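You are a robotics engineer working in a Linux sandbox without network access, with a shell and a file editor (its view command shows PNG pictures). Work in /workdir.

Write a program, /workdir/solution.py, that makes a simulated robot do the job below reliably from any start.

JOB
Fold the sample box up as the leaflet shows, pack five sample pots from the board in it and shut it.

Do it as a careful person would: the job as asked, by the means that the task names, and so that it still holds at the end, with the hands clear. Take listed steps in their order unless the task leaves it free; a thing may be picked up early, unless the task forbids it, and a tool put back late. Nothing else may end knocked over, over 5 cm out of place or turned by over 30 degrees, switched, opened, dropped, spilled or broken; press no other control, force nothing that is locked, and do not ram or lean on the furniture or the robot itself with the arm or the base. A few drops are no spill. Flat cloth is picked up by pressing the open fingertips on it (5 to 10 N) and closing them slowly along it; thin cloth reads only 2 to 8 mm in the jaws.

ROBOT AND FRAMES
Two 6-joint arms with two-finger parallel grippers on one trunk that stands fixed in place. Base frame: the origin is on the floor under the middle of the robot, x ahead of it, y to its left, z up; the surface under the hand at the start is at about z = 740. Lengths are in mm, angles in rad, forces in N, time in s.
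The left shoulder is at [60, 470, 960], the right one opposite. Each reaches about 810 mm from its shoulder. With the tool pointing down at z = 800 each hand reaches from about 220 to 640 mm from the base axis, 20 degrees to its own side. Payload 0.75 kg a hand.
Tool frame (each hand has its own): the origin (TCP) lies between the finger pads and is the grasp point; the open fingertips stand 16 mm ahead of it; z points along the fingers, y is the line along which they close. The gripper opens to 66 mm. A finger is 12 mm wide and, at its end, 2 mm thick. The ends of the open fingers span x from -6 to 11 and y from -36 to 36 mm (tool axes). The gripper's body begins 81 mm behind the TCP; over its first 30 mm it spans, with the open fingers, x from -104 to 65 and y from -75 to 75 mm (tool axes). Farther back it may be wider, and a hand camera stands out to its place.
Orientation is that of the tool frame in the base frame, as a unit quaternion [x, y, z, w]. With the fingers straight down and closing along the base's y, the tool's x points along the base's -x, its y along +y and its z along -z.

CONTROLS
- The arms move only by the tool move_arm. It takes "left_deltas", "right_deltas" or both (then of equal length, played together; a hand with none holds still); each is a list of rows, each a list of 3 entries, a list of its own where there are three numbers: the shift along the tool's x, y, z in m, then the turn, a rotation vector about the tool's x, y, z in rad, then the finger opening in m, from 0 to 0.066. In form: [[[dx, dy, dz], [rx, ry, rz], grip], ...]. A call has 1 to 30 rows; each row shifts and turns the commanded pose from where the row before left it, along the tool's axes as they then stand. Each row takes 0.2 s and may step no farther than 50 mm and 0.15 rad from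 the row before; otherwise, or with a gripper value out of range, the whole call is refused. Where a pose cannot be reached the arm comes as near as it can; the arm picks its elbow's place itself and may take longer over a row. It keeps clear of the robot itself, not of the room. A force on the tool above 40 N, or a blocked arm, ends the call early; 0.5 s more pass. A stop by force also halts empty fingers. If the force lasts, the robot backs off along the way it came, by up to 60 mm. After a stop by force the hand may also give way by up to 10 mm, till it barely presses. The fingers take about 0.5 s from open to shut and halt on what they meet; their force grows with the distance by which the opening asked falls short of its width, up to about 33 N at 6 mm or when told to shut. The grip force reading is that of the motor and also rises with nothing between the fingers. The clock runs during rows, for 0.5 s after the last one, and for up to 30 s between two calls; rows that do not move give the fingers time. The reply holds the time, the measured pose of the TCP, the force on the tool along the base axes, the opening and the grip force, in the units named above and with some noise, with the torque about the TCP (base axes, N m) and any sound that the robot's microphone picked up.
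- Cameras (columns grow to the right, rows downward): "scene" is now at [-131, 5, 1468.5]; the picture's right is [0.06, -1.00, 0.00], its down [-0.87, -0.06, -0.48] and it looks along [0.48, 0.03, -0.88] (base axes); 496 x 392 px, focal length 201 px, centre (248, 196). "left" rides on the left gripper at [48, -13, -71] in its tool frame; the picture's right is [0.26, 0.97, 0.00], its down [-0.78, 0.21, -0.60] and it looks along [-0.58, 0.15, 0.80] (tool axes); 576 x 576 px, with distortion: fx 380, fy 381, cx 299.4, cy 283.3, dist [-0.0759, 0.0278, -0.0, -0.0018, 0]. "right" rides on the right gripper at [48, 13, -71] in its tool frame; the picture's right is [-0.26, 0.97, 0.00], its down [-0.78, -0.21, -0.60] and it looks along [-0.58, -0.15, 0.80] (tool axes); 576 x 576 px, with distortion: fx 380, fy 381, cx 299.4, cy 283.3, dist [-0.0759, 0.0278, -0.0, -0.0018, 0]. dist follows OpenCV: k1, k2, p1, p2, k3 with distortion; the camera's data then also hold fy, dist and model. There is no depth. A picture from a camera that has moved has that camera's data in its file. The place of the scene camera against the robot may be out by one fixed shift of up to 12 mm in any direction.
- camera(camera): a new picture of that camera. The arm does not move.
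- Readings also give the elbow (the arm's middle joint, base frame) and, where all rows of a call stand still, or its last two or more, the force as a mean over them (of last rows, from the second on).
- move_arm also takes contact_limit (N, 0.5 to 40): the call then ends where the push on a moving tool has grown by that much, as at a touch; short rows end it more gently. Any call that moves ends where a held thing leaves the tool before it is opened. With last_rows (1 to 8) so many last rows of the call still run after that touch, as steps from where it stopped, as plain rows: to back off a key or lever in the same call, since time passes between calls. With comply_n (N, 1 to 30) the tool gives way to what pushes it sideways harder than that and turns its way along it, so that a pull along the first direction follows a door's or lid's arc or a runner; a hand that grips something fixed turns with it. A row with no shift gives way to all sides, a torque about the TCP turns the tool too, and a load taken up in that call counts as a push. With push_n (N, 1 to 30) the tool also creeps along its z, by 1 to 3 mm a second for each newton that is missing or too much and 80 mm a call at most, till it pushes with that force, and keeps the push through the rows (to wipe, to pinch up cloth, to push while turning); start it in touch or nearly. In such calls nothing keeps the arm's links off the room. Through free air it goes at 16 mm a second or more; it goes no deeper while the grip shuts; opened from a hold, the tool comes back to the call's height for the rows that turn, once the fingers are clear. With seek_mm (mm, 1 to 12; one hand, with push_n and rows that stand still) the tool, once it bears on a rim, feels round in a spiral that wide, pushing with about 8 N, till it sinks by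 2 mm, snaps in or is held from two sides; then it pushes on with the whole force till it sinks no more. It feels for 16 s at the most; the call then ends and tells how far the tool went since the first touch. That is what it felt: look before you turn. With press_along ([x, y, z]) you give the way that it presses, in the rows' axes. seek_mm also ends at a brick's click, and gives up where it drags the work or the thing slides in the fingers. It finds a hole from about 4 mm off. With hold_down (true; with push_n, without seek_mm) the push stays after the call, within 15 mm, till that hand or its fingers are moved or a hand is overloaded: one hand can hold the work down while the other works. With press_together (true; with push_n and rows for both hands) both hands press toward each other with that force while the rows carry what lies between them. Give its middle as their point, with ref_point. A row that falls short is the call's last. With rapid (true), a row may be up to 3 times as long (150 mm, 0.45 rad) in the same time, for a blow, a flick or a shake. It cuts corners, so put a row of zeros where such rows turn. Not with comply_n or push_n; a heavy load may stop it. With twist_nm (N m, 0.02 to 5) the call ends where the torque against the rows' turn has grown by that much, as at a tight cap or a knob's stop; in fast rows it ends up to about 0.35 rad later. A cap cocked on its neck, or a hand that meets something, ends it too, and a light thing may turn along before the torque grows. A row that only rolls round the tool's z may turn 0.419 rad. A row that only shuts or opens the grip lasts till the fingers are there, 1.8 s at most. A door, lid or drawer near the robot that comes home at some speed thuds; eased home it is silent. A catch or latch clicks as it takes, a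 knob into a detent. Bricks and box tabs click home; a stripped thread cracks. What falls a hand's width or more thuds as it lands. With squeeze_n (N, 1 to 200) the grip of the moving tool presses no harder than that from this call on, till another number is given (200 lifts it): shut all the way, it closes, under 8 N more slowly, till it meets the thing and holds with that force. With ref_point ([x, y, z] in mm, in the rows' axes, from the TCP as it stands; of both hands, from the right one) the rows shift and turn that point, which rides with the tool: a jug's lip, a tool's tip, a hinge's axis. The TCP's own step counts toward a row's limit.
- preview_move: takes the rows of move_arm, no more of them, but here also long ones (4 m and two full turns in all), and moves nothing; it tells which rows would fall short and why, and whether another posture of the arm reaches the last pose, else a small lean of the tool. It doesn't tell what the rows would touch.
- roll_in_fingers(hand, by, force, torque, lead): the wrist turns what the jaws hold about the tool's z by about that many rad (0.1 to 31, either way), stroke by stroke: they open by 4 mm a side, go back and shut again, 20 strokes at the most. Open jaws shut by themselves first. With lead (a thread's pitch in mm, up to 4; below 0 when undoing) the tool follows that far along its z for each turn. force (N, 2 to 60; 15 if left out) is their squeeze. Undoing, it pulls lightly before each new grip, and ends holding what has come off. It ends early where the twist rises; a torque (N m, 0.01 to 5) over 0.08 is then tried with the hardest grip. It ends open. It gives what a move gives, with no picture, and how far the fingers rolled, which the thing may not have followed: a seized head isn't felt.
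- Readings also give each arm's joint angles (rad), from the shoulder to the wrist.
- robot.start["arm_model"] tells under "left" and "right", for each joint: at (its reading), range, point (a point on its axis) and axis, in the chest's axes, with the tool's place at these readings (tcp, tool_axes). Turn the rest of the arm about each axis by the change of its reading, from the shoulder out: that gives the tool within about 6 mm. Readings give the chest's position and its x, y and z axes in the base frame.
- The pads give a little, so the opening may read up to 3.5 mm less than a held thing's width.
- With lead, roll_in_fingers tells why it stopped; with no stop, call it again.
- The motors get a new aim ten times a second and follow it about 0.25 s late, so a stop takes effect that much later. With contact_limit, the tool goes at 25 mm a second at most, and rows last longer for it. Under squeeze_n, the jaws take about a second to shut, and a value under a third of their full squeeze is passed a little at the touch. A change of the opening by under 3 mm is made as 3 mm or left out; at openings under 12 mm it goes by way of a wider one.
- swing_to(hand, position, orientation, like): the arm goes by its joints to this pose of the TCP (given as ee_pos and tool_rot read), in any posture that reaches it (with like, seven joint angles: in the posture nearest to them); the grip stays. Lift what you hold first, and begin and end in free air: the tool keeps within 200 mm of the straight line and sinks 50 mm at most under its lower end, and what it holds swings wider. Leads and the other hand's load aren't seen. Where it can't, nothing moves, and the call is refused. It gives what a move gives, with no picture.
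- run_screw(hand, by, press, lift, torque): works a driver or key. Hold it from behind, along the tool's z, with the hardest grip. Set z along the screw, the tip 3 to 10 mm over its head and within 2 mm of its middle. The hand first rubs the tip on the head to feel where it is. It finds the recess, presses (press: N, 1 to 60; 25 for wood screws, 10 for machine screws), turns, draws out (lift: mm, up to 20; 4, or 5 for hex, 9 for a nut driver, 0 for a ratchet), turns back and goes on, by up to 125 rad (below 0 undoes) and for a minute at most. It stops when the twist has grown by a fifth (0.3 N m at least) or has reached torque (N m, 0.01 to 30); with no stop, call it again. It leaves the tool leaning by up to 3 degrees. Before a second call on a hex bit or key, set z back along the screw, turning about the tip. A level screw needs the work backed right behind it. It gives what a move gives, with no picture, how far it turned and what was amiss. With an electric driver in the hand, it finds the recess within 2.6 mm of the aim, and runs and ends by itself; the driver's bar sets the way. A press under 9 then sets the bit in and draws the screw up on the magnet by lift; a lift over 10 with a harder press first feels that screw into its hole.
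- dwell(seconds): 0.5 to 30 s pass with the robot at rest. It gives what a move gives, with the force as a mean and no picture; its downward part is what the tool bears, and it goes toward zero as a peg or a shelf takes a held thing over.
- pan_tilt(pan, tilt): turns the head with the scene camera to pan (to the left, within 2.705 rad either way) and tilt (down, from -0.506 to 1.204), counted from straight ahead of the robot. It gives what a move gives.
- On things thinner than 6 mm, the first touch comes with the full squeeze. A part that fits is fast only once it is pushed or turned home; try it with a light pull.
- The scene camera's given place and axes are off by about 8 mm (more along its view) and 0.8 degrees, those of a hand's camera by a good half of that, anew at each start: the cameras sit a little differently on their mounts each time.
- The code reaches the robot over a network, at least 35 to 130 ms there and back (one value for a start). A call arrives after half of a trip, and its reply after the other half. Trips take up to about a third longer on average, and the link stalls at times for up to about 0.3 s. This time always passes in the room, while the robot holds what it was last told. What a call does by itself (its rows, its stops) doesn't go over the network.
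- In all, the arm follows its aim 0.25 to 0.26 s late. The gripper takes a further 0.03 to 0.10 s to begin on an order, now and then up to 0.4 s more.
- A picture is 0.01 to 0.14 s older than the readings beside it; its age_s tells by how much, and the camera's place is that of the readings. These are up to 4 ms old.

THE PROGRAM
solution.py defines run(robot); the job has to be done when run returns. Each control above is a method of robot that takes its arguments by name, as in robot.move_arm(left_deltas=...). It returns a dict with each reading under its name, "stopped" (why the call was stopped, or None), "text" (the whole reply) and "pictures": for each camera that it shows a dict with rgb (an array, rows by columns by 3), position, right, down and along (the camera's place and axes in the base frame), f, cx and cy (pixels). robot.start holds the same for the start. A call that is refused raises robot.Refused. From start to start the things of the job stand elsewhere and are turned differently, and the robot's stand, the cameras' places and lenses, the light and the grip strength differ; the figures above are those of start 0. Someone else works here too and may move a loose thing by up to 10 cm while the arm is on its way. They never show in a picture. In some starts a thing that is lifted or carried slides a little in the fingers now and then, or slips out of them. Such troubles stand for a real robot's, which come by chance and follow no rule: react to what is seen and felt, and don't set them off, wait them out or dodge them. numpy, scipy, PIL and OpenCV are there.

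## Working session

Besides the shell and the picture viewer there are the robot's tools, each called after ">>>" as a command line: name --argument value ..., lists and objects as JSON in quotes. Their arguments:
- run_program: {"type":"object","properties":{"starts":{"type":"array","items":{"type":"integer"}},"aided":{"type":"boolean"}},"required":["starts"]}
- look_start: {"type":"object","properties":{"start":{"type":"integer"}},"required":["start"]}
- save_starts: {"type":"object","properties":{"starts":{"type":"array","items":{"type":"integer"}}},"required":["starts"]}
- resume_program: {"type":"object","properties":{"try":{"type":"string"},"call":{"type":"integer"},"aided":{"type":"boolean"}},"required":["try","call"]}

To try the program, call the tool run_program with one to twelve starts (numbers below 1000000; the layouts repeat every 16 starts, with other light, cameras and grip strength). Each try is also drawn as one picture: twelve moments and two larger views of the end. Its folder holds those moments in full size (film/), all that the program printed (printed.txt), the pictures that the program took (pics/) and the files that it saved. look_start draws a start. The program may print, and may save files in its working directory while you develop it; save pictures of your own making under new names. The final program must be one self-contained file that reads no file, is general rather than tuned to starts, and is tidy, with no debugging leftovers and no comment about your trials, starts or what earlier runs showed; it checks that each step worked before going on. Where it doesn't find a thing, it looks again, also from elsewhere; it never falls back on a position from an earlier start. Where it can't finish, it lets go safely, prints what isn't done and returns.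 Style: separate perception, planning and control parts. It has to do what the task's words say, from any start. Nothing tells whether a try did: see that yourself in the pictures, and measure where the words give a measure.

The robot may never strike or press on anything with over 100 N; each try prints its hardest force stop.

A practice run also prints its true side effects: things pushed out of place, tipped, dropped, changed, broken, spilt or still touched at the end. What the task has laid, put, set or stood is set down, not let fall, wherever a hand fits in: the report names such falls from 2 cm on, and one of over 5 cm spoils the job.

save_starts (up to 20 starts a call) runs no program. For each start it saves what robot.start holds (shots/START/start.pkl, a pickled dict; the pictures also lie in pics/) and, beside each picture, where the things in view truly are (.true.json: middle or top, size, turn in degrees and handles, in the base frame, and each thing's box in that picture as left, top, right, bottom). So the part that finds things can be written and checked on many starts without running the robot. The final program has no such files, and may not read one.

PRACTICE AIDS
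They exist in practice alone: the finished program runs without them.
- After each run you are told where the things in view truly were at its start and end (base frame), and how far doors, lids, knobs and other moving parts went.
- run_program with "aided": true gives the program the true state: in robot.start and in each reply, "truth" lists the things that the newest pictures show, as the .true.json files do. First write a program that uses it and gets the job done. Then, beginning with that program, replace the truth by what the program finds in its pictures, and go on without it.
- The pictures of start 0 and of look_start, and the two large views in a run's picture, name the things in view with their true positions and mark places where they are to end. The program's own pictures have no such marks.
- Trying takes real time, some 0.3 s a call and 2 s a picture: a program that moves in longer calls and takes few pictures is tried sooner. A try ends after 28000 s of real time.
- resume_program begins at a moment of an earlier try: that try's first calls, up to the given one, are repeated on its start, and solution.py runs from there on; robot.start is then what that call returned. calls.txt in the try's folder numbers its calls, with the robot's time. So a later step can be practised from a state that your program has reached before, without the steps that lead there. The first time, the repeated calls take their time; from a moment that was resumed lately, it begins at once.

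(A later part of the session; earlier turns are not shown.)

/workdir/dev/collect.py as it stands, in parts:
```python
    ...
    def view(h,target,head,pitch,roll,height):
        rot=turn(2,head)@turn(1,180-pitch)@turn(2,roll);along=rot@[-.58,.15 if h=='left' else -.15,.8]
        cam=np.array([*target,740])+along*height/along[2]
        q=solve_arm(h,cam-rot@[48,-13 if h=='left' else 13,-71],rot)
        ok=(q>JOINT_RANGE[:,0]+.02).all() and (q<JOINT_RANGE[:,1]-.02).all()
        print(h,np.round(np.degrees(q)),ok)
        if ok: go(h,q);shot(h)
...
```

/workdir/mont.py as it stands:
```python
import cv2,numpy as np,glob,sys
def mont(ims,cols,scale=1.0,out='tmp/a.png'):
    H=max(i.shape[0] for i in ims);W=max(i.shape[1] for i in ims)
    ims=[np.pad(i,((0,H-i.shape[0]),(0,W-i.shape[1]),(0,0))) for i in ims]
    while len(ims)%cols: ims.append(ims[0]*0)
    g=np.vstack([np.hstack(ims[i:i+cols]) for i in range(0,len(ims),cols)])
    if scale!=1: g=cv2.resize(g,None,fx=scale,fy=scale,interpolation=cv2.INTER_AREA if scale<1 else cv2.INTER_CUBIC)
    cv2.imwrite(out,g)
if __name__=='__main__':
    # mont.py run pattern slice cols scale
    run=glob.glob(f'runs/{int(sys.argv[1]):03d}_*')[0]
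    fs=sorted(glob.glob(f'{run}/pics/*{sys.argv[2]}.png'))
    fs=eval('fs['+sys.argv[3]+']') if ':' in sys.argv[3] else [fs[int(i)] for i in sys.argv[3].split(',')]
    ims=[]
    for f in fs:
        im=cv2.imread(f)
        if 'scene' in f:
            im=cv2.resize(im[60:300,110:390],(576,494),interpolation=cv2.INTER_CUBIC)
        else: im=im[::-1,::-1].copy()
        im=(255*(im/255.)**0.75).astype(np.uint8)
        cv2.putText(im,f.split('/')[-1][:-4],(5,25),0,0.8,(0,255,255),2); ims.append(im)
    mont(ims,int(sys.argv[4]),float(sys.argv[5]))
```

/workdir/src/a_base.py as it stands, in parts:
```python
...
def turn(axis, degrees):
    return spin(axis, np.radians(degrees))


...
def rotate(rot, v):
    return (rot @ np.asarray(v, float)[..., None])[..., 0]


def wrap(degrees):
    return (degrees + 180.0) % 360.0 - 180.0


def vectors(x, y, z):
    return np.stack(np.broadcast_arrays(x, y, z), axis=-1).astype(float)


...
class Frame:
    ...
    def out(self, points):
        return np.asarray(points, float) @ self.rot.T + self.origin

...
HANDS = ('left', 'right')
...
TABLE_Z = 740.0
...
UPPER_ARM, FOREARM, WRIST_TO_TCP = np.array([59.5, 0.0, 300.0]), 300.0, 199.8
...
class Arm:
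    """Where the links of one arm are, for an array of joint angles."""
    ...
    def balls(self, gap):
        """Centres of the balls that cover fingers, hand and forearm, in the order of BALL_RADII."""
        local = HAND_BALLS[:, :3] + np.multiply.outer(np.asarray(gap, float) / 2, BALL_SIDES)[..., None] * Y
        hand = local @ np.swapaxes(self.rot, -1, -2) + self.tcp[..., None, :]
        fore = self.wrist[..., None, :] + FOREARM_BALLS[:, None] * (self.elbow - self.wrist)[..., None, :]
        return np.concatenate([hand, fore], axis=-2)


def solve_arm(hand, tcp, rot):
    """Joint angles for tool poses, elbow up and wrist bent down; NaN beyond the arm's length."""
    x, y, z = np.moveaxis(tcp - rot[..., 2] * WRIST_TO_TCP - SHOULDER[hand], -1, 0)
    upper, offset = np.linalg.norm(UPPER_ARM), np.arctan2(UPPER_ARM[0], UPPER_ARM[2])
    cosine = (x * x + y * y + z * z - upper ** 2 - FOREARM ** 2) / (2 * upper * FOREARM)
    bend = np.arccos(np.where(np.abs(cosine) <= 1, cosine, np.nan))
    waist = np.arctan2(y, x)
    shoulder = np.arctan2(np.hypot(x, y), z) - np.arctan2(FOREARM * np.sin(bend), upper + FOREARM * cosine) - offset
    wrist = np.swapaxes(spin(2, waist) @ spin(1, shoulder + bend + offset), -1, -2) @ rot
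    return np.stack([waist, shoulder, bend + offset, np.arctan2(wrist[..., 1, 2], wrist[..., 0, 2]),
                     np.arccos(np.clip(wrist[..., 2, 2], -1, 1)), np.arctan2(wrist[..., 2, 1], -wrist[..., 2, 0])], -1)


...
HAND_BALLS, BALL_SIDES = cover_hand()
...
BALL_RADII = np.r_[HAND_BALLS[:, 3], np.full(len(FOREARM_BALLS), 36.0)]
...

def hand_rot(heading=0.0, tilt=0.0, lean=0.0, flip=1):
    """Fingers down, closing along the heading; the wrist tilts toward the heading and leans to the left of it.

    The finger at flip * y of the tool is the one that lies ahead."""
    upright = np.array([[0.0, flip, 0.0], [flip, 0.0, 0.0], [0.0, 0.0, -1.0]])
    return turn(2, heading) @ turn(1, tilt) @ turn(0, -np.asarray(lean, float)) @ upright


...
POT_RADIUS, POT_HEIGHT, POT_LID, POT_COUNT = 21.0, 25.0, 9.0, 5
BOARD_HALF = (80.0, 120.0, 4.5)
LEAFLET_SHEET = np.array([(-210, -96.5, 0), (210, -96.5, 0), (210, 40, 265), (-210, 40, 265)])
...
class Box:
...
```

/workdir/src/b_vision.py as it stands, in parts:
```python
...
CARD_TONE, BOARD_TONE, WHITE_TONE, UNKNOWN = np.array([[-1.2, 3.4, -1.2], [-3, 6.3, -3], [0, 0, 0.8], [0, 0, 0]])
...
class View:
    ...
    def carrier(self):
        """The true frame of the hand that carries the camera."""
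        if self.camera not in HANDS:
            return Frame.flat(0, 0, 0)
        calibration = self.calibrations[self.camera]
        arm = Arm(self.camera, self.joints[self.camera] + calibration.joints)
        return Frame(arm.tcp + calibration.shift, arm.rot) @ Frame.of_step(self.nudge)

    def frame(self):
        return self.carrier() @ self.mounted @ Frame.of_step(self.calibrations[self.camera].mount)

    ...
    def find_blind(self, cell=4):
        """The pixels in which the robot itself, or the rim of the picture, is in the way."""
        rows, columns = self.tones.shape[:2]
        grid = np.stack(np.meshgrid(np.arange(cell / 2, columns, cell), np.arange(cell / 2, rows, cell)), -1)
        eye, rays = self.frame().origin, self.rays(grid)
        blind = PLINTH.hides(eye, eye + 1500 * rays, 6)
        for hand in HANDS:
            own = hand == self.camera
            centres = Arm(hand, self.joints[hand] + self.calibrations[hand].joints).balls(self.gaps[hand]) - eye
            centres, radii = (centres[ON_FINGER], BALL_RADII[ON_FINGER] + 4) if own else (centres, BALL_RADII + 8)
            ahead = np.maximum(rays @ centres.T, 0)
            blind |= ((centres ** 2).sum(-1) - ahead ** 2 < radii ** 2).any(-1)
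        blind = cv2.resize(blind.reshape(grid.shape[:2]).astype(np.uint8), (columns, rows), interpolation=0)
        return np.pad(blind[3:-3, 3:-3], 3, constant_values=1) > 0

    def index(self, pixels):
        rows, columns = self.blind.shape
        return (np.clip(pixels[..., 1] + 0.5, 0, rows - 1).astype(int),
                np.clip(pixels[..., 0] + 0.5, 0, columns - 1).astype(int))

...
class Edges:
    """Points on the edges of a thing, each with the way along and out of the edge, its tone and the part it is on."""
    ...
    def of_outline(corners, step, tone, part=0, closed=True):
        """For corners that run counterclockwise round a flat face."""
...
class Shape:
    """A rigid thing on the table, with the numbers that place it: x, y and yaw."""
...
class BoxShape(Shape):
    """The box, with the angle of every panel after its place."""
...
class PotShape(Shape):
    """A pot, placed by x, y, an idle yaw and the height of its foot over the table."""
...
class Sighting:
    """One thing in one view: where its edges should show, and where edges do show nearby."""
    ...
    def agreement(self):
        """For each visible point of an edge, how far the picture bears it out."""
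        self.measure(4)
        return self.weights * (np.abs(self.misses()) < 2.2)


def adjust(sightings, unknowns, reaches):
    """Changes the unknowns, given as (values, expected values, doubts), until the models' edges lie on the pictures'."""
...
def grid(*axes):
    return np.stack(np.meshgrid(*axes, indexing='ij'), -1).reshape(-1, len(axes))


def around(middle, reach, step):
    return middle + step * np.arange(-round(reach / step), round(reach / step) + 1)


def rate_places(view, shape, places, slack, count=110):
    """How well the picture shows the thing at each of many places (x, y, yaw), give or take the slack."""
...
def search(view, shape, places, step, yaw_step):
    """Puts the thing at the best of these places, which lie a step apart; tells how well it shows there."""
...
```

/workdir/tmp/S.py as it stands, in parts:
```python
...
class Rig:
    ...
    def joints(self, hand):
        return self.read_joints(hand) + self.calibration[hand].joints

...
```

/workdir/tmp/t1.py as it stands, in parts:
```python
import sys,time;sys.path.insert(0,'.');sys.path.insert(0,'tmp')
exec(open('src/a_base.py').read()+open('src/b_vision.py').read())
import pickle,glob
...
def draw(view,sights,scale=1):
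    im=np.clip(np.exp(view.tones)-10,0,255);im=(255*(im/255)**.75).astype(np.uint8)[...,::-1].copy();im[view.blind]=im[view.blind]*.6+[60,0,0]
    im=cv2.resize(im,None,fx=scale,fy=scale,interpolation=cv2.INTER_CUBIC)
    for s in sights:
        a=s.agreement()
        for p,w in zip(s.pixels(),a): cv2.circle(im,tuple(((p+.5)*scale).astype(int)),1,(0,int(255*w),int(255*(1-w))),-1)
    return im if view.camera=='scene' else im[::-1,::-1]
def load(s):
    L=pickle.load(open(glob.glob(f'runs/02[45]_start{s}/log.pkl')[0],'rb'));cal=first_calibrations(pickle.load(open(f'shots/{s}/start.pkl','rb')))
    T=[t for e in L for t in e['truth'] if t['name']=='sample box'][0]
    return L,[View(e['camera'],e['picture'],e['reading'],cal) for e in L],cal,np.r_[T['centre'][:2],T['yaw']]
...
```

```bash
cd /workdir && python3 - <<'E'
s=open('src/a_base.py').read()
s=s.replace("""elbow up and wrist bent down; NaN beyond the arm's length.""","""elbow up and wrist bent down. Beyond its length the arm is stretched out.""")
s=s.replace("""    cosine = (x * x + y * y + z * z - upper ** 2 - FOREARM ** 2) / (2 * upper * FOREARM)
    bend = np.arccos(np.where(np.abs(cosine) <= 1, cosine, np.nan))
""","""    cosine = np.clip((x * x + y * y + z * z - upper ** 2 - FOREARM ** 2) / (2 * upper * FOREARM), -1, 1)
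    bend = np.arccos(cosine)
""")
open('src/a_base.py','w').write(s)
E
export OMP_NUM_THREADS=1 OPENBLAS_NUM_THREADS=1; (python3 tmp/t1.py "range(0,7)" > tmp/o1 2>&1 &  python3 tmp/t1.py "[7,14]" > tmp/o2 2>&1; wait; cat tmp/o1 tmp/o2)
```

```text
0 scene 0.55 [  1.3 -14.7   0.4] 5.4s
 box [ 0.3 -1.8  0.6] agree 0.87 0.93 3.3s
  left [-0.5  0.2 -0.   1.3 -0.4  0.5] [-0.1 -0.7  0. ] [-1.4  3.6 -3.3 -0.1  0.1 -0.2] nudge [0.4 0.3 0.3 0.  0.1 0.2]
  right [ 0.3 -0.  -0.1 -0.4 -0.3 -0.1] [0.  0.5 0.1] [-0.6  1.   4.3  0.1  0.1 -0.1] nudge [0.1 0.1 0.  0.  0.  0. ]
1 scene 0.42 [ 1.8 -9.4  0.7] 5.5s
 box [-2.8  0.7 -0. ] agree 0.96 0.98 4.7s
  left [-0.1 -0.4  0.3 -0.5 -0.4  2.8] [-0.4  0.2  0.2] [ 2.  -1.8 -4.   0.1 -0.  -0.3] nudge [0.6 0.4 0.3 0.1 0.1 0.2]
  right [-0.2  0.3 -0.7  1.4  0.6  0.4] [ 0.2 -0.5  0.3] [ 1.3  0.   0.2 -0.2 -0.3  0.6] nudge [0.5 0.8 0.3 0.2 0.1 0.2]
2 scene 0.37 [  0.5 -14.6  -0.6] 6.2s
 box [-4.8  0.4 -1.1] agree 0.82 0.95 4.2s
  left [-1.2 -0.3  0.4  2.5 -0.6 -1.8] [-0.8 -1.2 -0.1] [ 4.1 -0.  -5.   0.3 -0.  -0.1] nudge [0.6 0.2 0.5 0.1 0.1 0.3]
  right [-0.3  0.5 -0.9 -0.2  3.1  0.3] [0.9 1.  0.4] [-3.4 -0.5  5.1  0.3 -0.   0.5] nudge [0.7 0.4 0.3 0.1 0.  0.2]
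3 scene 0.37 [12.1 21.8  2.2] 4.8s
 box [3.2 7.7 0.2] agree 0.92 0.22 3.9s
  left [-0.3 -0.7  0.8  2.6 -2.  -1. ] [-0.9  0.3 -0. ] [ 1.8 -1.7  3.1  0.2  0.3 -0.1] nudge [0.3 0.3 0.1 0.2 0.1 0.1]
  right [-0.6  0.2 -0.   1.5 -2.3  1.5] [ 0.4 -0.3 -0.1] [-0.6  1.5  6.1 -0.   0.   0.1] nudge [0.1 0.1 0.  0.  0.  0. ]
4 scene 0.32 [-7.8  3.3 -1. ] 5.6s
 box [10.2  3.4 -0.3] agree 0.81 0.93 4.1s
  left [-0.7  0.3 -0.3  4.  -1.9  1.5] [-0.2 -0.9  0.2] [ 0.9  1.6  6.6  0.1 -0.1 -0.4] nudge [0.5 0.4 0.3 0.1 0.1 0.2]
  right [ 0.3  0.9 -1.4 -1.4 -1.1  0.6] [0.1 1.  0. ] [ 2.1 -1.6 -1.6  0.2 -0.   0.2] nudge [0.2 0.1 0.1 0.  0.1 0. ]
5 scene 0.32 [  8.9 -13.5  -0.3] 4.5s
 box [-0.2 -2.2 -0.5] agree 0.88 0.92 4.6s
  left [ 0.1  0.1 -0.2 -0.5  0.1  0.3] [ 0.1 -0.5 -0.2] [-1.4  4.5 -0.  -0.2 -0.2  0.3] nudge [0.6 0.3 1.1 0.1 0.1 0.4]
  right [ 0.1  0.3 -0.1 -1.4  0.6  0.9] [-0.1  0.3  0. ] [-2.7 -2.4  0.1  0.2 -0.1  0.2] nudge [0.1 0.  0.  0.  0.  0. ]
6 scene 0.47 [ -2.6 -10.9   0. ] 4.7s
 box [-0.3 -5.2 -0.4] agree 0.85 0.96 2.8s
  left [-0.2 -0.2  0.  -1.8 -1.4  0.2] [-0.2 -0.2  0.3] [ 4.1  1.  -5.8  0.5 -0.  -0.3] nudge [0.3 0.4 0.4 0.1 0.1 0.3]
  right [-0.1 -0.3 -0.2 -0.5  1.5 -2. ] [0.3 0.1 0.1] [-1.1 -0.3 11.5  0.2 -0.   0.4] nudge [0.  0.1 0.  0.  0.  0. ]
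7 scene 0.51 [ 19.2 -12.2  -0.3] 5.7s
 box [-6.3  0.1 -0.3] agree 0.85 0.94 2.6s
  left [ 0.  -0.9  1.3 -0.  -0.1 -1. ] [ 0.3  0.  -0.1] [-0.8 -1.4 -0.7  0.3  0.4 -0.3] nudge [0.4 0.1 0.4 0.1 0.  0.1]
  right [0. 0. 0. 0. 0. 0.] [0. 0. 0.] [0. 0. 0. 0. 0. 0.] nudge [0. 0. 0. 0. 0. 0.]
14 scene 0.41 [-3.6 18.1 -0.9] 5.6s
 box [-2.6  4.8 -0.2] agree 0.86 0.81 4.3s
  left [-1.1 -0.6  0.7  4.  -0.6  3.4] [-0.7 -1.   0. ] [-3.7 -0.8  3.4  0.  -0.2 -0.1] nudge [0.4 0.2 0.3 0.1 0.2 0.1]
  right [-0.1  0.4  0.2  1.4 -0.9  2.9] [0.6 1.2 0.2] [ 1.6  1.8 -3.   0.1  0.1 -0. ] nudge [0.3 0.3 0.1 0.1 0.  0. ]
```

```bash
cd /workdir && cat >> src/b_vision.py <<'E'


def find_blank(view):
    shape = BoxShape(Box(400, 0, 0))
    search(view, shape, grid(np.arange(190, 680, 14.0), np.arange(-480, 560, 14.0), np.arange(-180, 180, 6.0)), 14, 6)
    sighting = Sighting(view, shape)
    adjust([sighting], [(shape.values, shape.values, (30, 30, 10))], (3, 2))
    return shape if sighting.agreement().sum() > 130 else None


def find_pots(view, middle, reach, foot, least=0.45):
    """The pots that stand at this height near a place, the clearest first."""
    eye = view.frame().origin
    step = max(2.0, np.linalg.norm(eye - vectors(*middle, TABLE_Z)) / 250)
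    places = grid(around(middle[0], reach[0], step), around(middle[1], reach[1], step), [0.0])
    ratings = rate_places(view, PotShape([*middle, 0, foot]), places, 2 + step / 2)
    pots = []
    while ratings.max() > least and len(pots) < 2 * POT_COUNT:
        pot = PotShape([*places[np.argmax(ratings)], foot])
        adjust([Sighting(view, pot)], [(pot.values, pot.values, (5, 5))], (4, 3))
        ratings[np.linalg.norm(places[:, :2] - pot.values[:2], axis=1) < 1.7 * POT_RADIUS] = -1
        pots.append(vectors(*pot.values[:2], TABLE_Z + foot))
    return pots


def find_board(view, pots):
    middle = np.median(pots, axis=0)
    corners = vectors(*(np.array([(-1, -1), (1, -1), (1, 1), (-1, 1)]) * BOARD_HALF[:2]).T, 2 * BOARD_HALF[2])
    shape = Shape([*middle[:2], 0], Edges.of_outline(corners, 5, BOARD_TONE))
    places = grid(around(middle[0], 60, 6), around(middle[1], 60, 6), np.arange(0, 180, 3.0))
    inside = np.abs(rotate(turn(2, -places[:, 2:]), np.array(pots) - vectors(places[:, :1], places[:, 1:2], 0)))
    carried = (inside[..., :2] < np.array(BOARD_HALF[:2]) - POT_RADIUS / 2).all(-1).sum(-1)
    search(view, shape, places[carried == carried.max()], 6, 3)
    adjust([Sighting(view, shape, map(pot_solid, pots))], [(shape.values, shape.values, (4, 4, 2))], (2,))
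    return shape.values


def find_leaflet(view):
    """The place of the leaflet, which faces the robot, or None."""
    shape = Shape([600, 400, -90], Edges.of_outline(LEAFLET_SHEET, 8, WHITE_TONE))
    places = grid(np.arange(300, 950, 16.0), np.arange(-800, 800, 16.0), np.arange(-150, -29, 5.0))
    if search(view, shape, places, 16, 5) < 0.4:
        return None
    adjust([Sighting(view, shape)], [(shape.values, shape.values, (10, 10, 4))], (3, 2))
    return shape.values
E
cat > tmp/t2.py <<'E'
exec(open('tmp/t1.py').read().split("if __name__")[0])
ims=[]
for s in eval(sys.argv[1]):
    L,V,cal,T=load(s);t0=time.time();v=V[0]
    tr={t['name']+str(t['centre']):t for e in L for t in e['truth']}
    P=np.array([t['centre'] for t in tr.values() if t['name']=='sample pot']);B=[t for t in tr.values() if t['name']=='board'][0]
    pots=find_pots(v,(420,0),(230,480),9,.3);t1=time.time()
    rt=[round(float(rate_places(v,PotShape([*p[:2],0,9]),np.r_[p[:2],0][None],3.5)[0]),2) for p in pots]
    d=[int(np.linalg.norm(P[:,:2]-p[:2],axis=1).min()) for p in pots]
    b=find_board(v,pots[:5]);t2=time.time();lf=find_leaflet(v)
    print(s,rt,d,'board',b[:2]-B['centre'][:2],round(wrap(2*(b[2]-B['yaw']))/2),'leaf',lf,'t %.1f %.1f %.1f'%(t1-t0,t2-t1,time.time()-t2))
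    corners = vectors(*(np.array([(-1, -1), (1, -1), (1, 1), (-1, 1)]) * BOARD_HALF[:2]).T, 9)
    S=[Sighting(v,PotShape([*p[:2],0,9])) for p in pots]+[Sighting(v,Shape(b,Edges.of_outline(corners,15,BOARD_TONE)))]+([Sighting(v,Shape(lf,Edges.of_outline(LEAFLET_SHEET,18,WHITE_TONE)))] if lf is not None else [])
    ims.append(draw(v,S,2)[60:620,:800])
mont(ims[:9],3,.8)
E
python3 tmp/t2.py "range(15)"
```

```text
Traceback (most recent call last):
  File "/workdir/tmp/t2.py", line 5, in <module>
    tr={t['name']+str(t['centre']):t for e in L for t in e['truth']}
                      ~^^^^^^^^^^
KeyError: 'centre'
```

View /workdir/tmp/a.png

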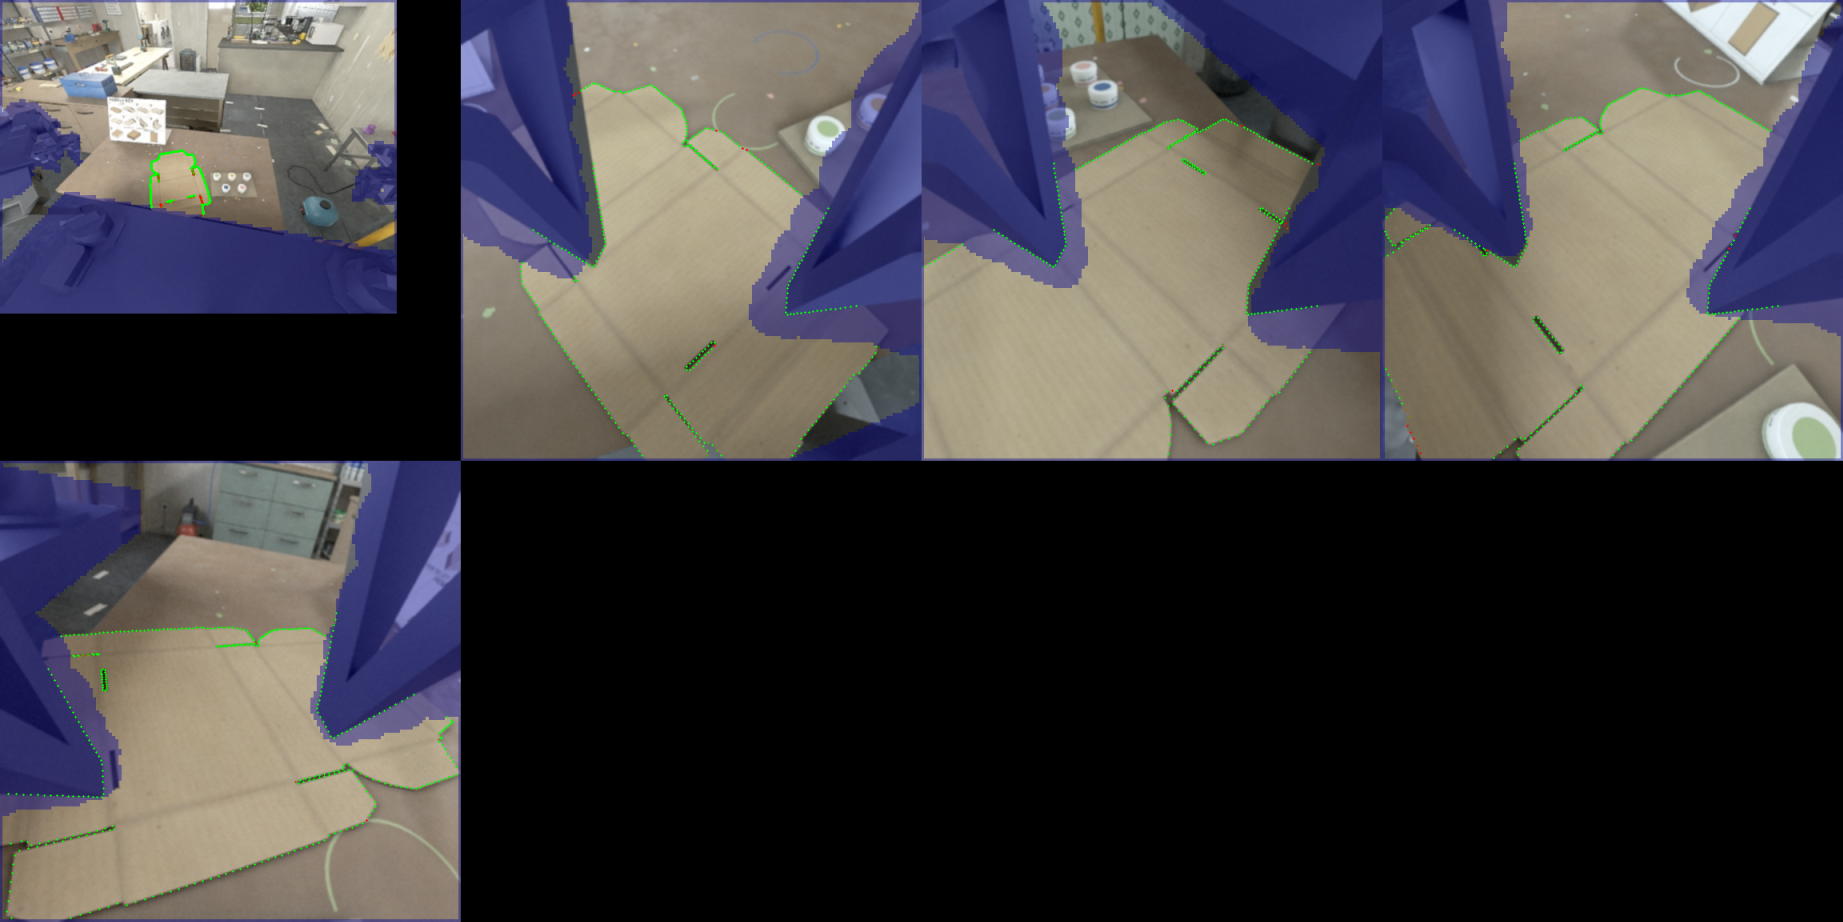

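```bash
cd /workdir && python3 - <<'E'
s=open('src/b_vision.py').read()
a=s.index("        for hand in HANDS:\n            own = hand == self.camera");b=s.index("            ahead = np.maximum(rays @ centres.T, 0)")
s=s[:a]+'''        for hand in HANDS:
            if hand == self.camera:
                centres, radii = self.carrier().out(hand_balls(self.gaps[hand])) - eye, HAND_BALLS[:, 3] + 3
                centres, radii = centres[BALL_SIDES != 0], radii[BALL_SIDES != 0]
            else:
                arm = Arm(hand, self.joints[hand] + self.calibrations[hand].joints)
                centres, radii = arm.balls(self.gaps[hand]) - eye, BALL_RADII + 8
'''+s[b:]
open('src/b_vision.py','w').write(s)
s=open('src/a_base.py').read()
s=s.replace('''        local = HAND_BALLS[:, :3] + np.multiply.outer(np.asarray(gap, float) / 2, BALL_SIDES)[..., None] * Y
        hand = local @''','''        hand = hand_balls(gap) @''')
s=s.replace('''def hand_rot(''','''def hand_balls(gap):
    return HAND_BALLS[:, :3] + np.multiply.outer(np.asarray(gap, float) / 2, BALL_SIDES)[..., None] * Y


def hand_rot(''')
open('src/a_base.py','w').write(s)
E
sed -i "s/str(t\['centre'\])/str(t.get('centre'))/" tmp/t2.py; python3 tmp/t2.py "range(15)"
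```

```text
0 [0.93, 0.93, 0.84, 0.85, 0.75, 0.34, 0.27, 0.22] [13, 12, 16, 14, 12, 594, 532, 462] board [ -0.2 -12.5] 1 leaf [711.1 410.6 -75.8] t 0.4 0.3 4.2
1 [0.98, 1.0, 0.99, 0.89, 0.77, 0.23, 0.34] [13, 15, 16, 13, 11, 629, 519] board [  3.1 -12.4] 1 leaf [677.8 532.9 -96.4] t 0.5 0.4 4.0
2 [0.89, 0.74, 0.63, 0.69, 0.71, 0.31] [12, 14, 11, 13, 14, 456] board [ -6.2 -11.3] 1 leaf [565.6 473.1 -97.5] t 0.5 0.3 4.0
3 [1.0, 0.87, 0.78, 0.75, 0.75, 0.33, 0.23] [15, 15, 18, 16, 19, 538, 281] board [ 5.4 16.3] 1 leaf [674.2 651.9 -76.5] t 0.4 0.3 5.5
4 [0.98, 0.99, 0.96, 0.89, 0.85, 0.32, 0.22] [16, 13, 14, 14, 16, 522, 618] board [-7.4 14.3] 0 leaf [632.4 511.5 -80.9] t 0.4 0.3 4.2
5 [1.0, 0.98, 0.92, 0.96, 0.72, 0.3, 0.17] [17, 18, 18, 16, 16, 467, 564] board [  5.2 -14.2] 0 leaf [707.5 513.3 -89.8] t 0.4 0.3 3.8
6 [0.9, 0.87, 0.83, 0.84, 0.79, 0.3, 0.27] [8, 9, 10, 10, 11, 358, 124] board [ -5.7 -10.6] -1 leaf [793.9 626.4 -87.8] t 0.4 0.3 4.2
7 [0.92, 0.86, 0.81, 0.75, 0.76, 0.15, 0.24] [25, 24, 26, 24, 26, 528, 388] board [ 18.1 -11.2] 0 leaf [ 750.5  647.5 -104.4] t 0.4 0.3 3.7
8 [0.94, 0.89, 0.89, 0.8, 0.75, 0.2, 0.29] [23, 21, 22, 21, 21, 518, 421] board [19.5  0.7] 2 leaf [656.3 561.3 -77.5] t 0.5 0.3 3.7
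9 [0.99, 0.92, 0.89, 0.82, 0.87] [9, 7, 10, 8, 7] board [-6.5  9.6] 1 leaf [719.4 595.8 -94.1] t 0.3 0.3 4.0
10 [0.96, 0.89, 0.87, 0.77, 0.75, 0.3, 0.22] [1, 2, 3, 3, 1, 370, 585] board [-3.6  3.6] 0 leaf [672.2 434.7 -78.7] t 0.4 0.3 4.7
11 [0.97, 0.94, 0.84, 0.77, 0.6, 0.39, 0.21] [12, 10, 12, 10, 9, 475, 274] board [-6.  10.7] 0 leaf [554.  545.9 -83.9] t 0.7 0.3 3.8
12 [0.87, 0.87, 0.86, 0.83, 0.66, 0.26, 0.24] [6, 6, 7, 7, 5, 413, 518] board [-3.5 -8.5] 1 leaf [715.5 549.1 -83.6] t 0.5 0.3 4.2
13 [1.0, 0.98, 0.95, 0.9, 0.86, 0.38, 0.28] [6, 6, 6, 8, 7, 479, 481] board [-8.   0.1] 3 leaf [539.5 617.3 -97.7] t 0.4 0.3 4.1
14 [1.0, 0.92, 0.93, 0.85, 0.82, 0.27, 0.32] [16, 15, 17, 18, 17, 300, 519] board [-6.7 18.4] 1 leaf [628.4 633.5 -95. ] t 0.4 0.3 4.2
```

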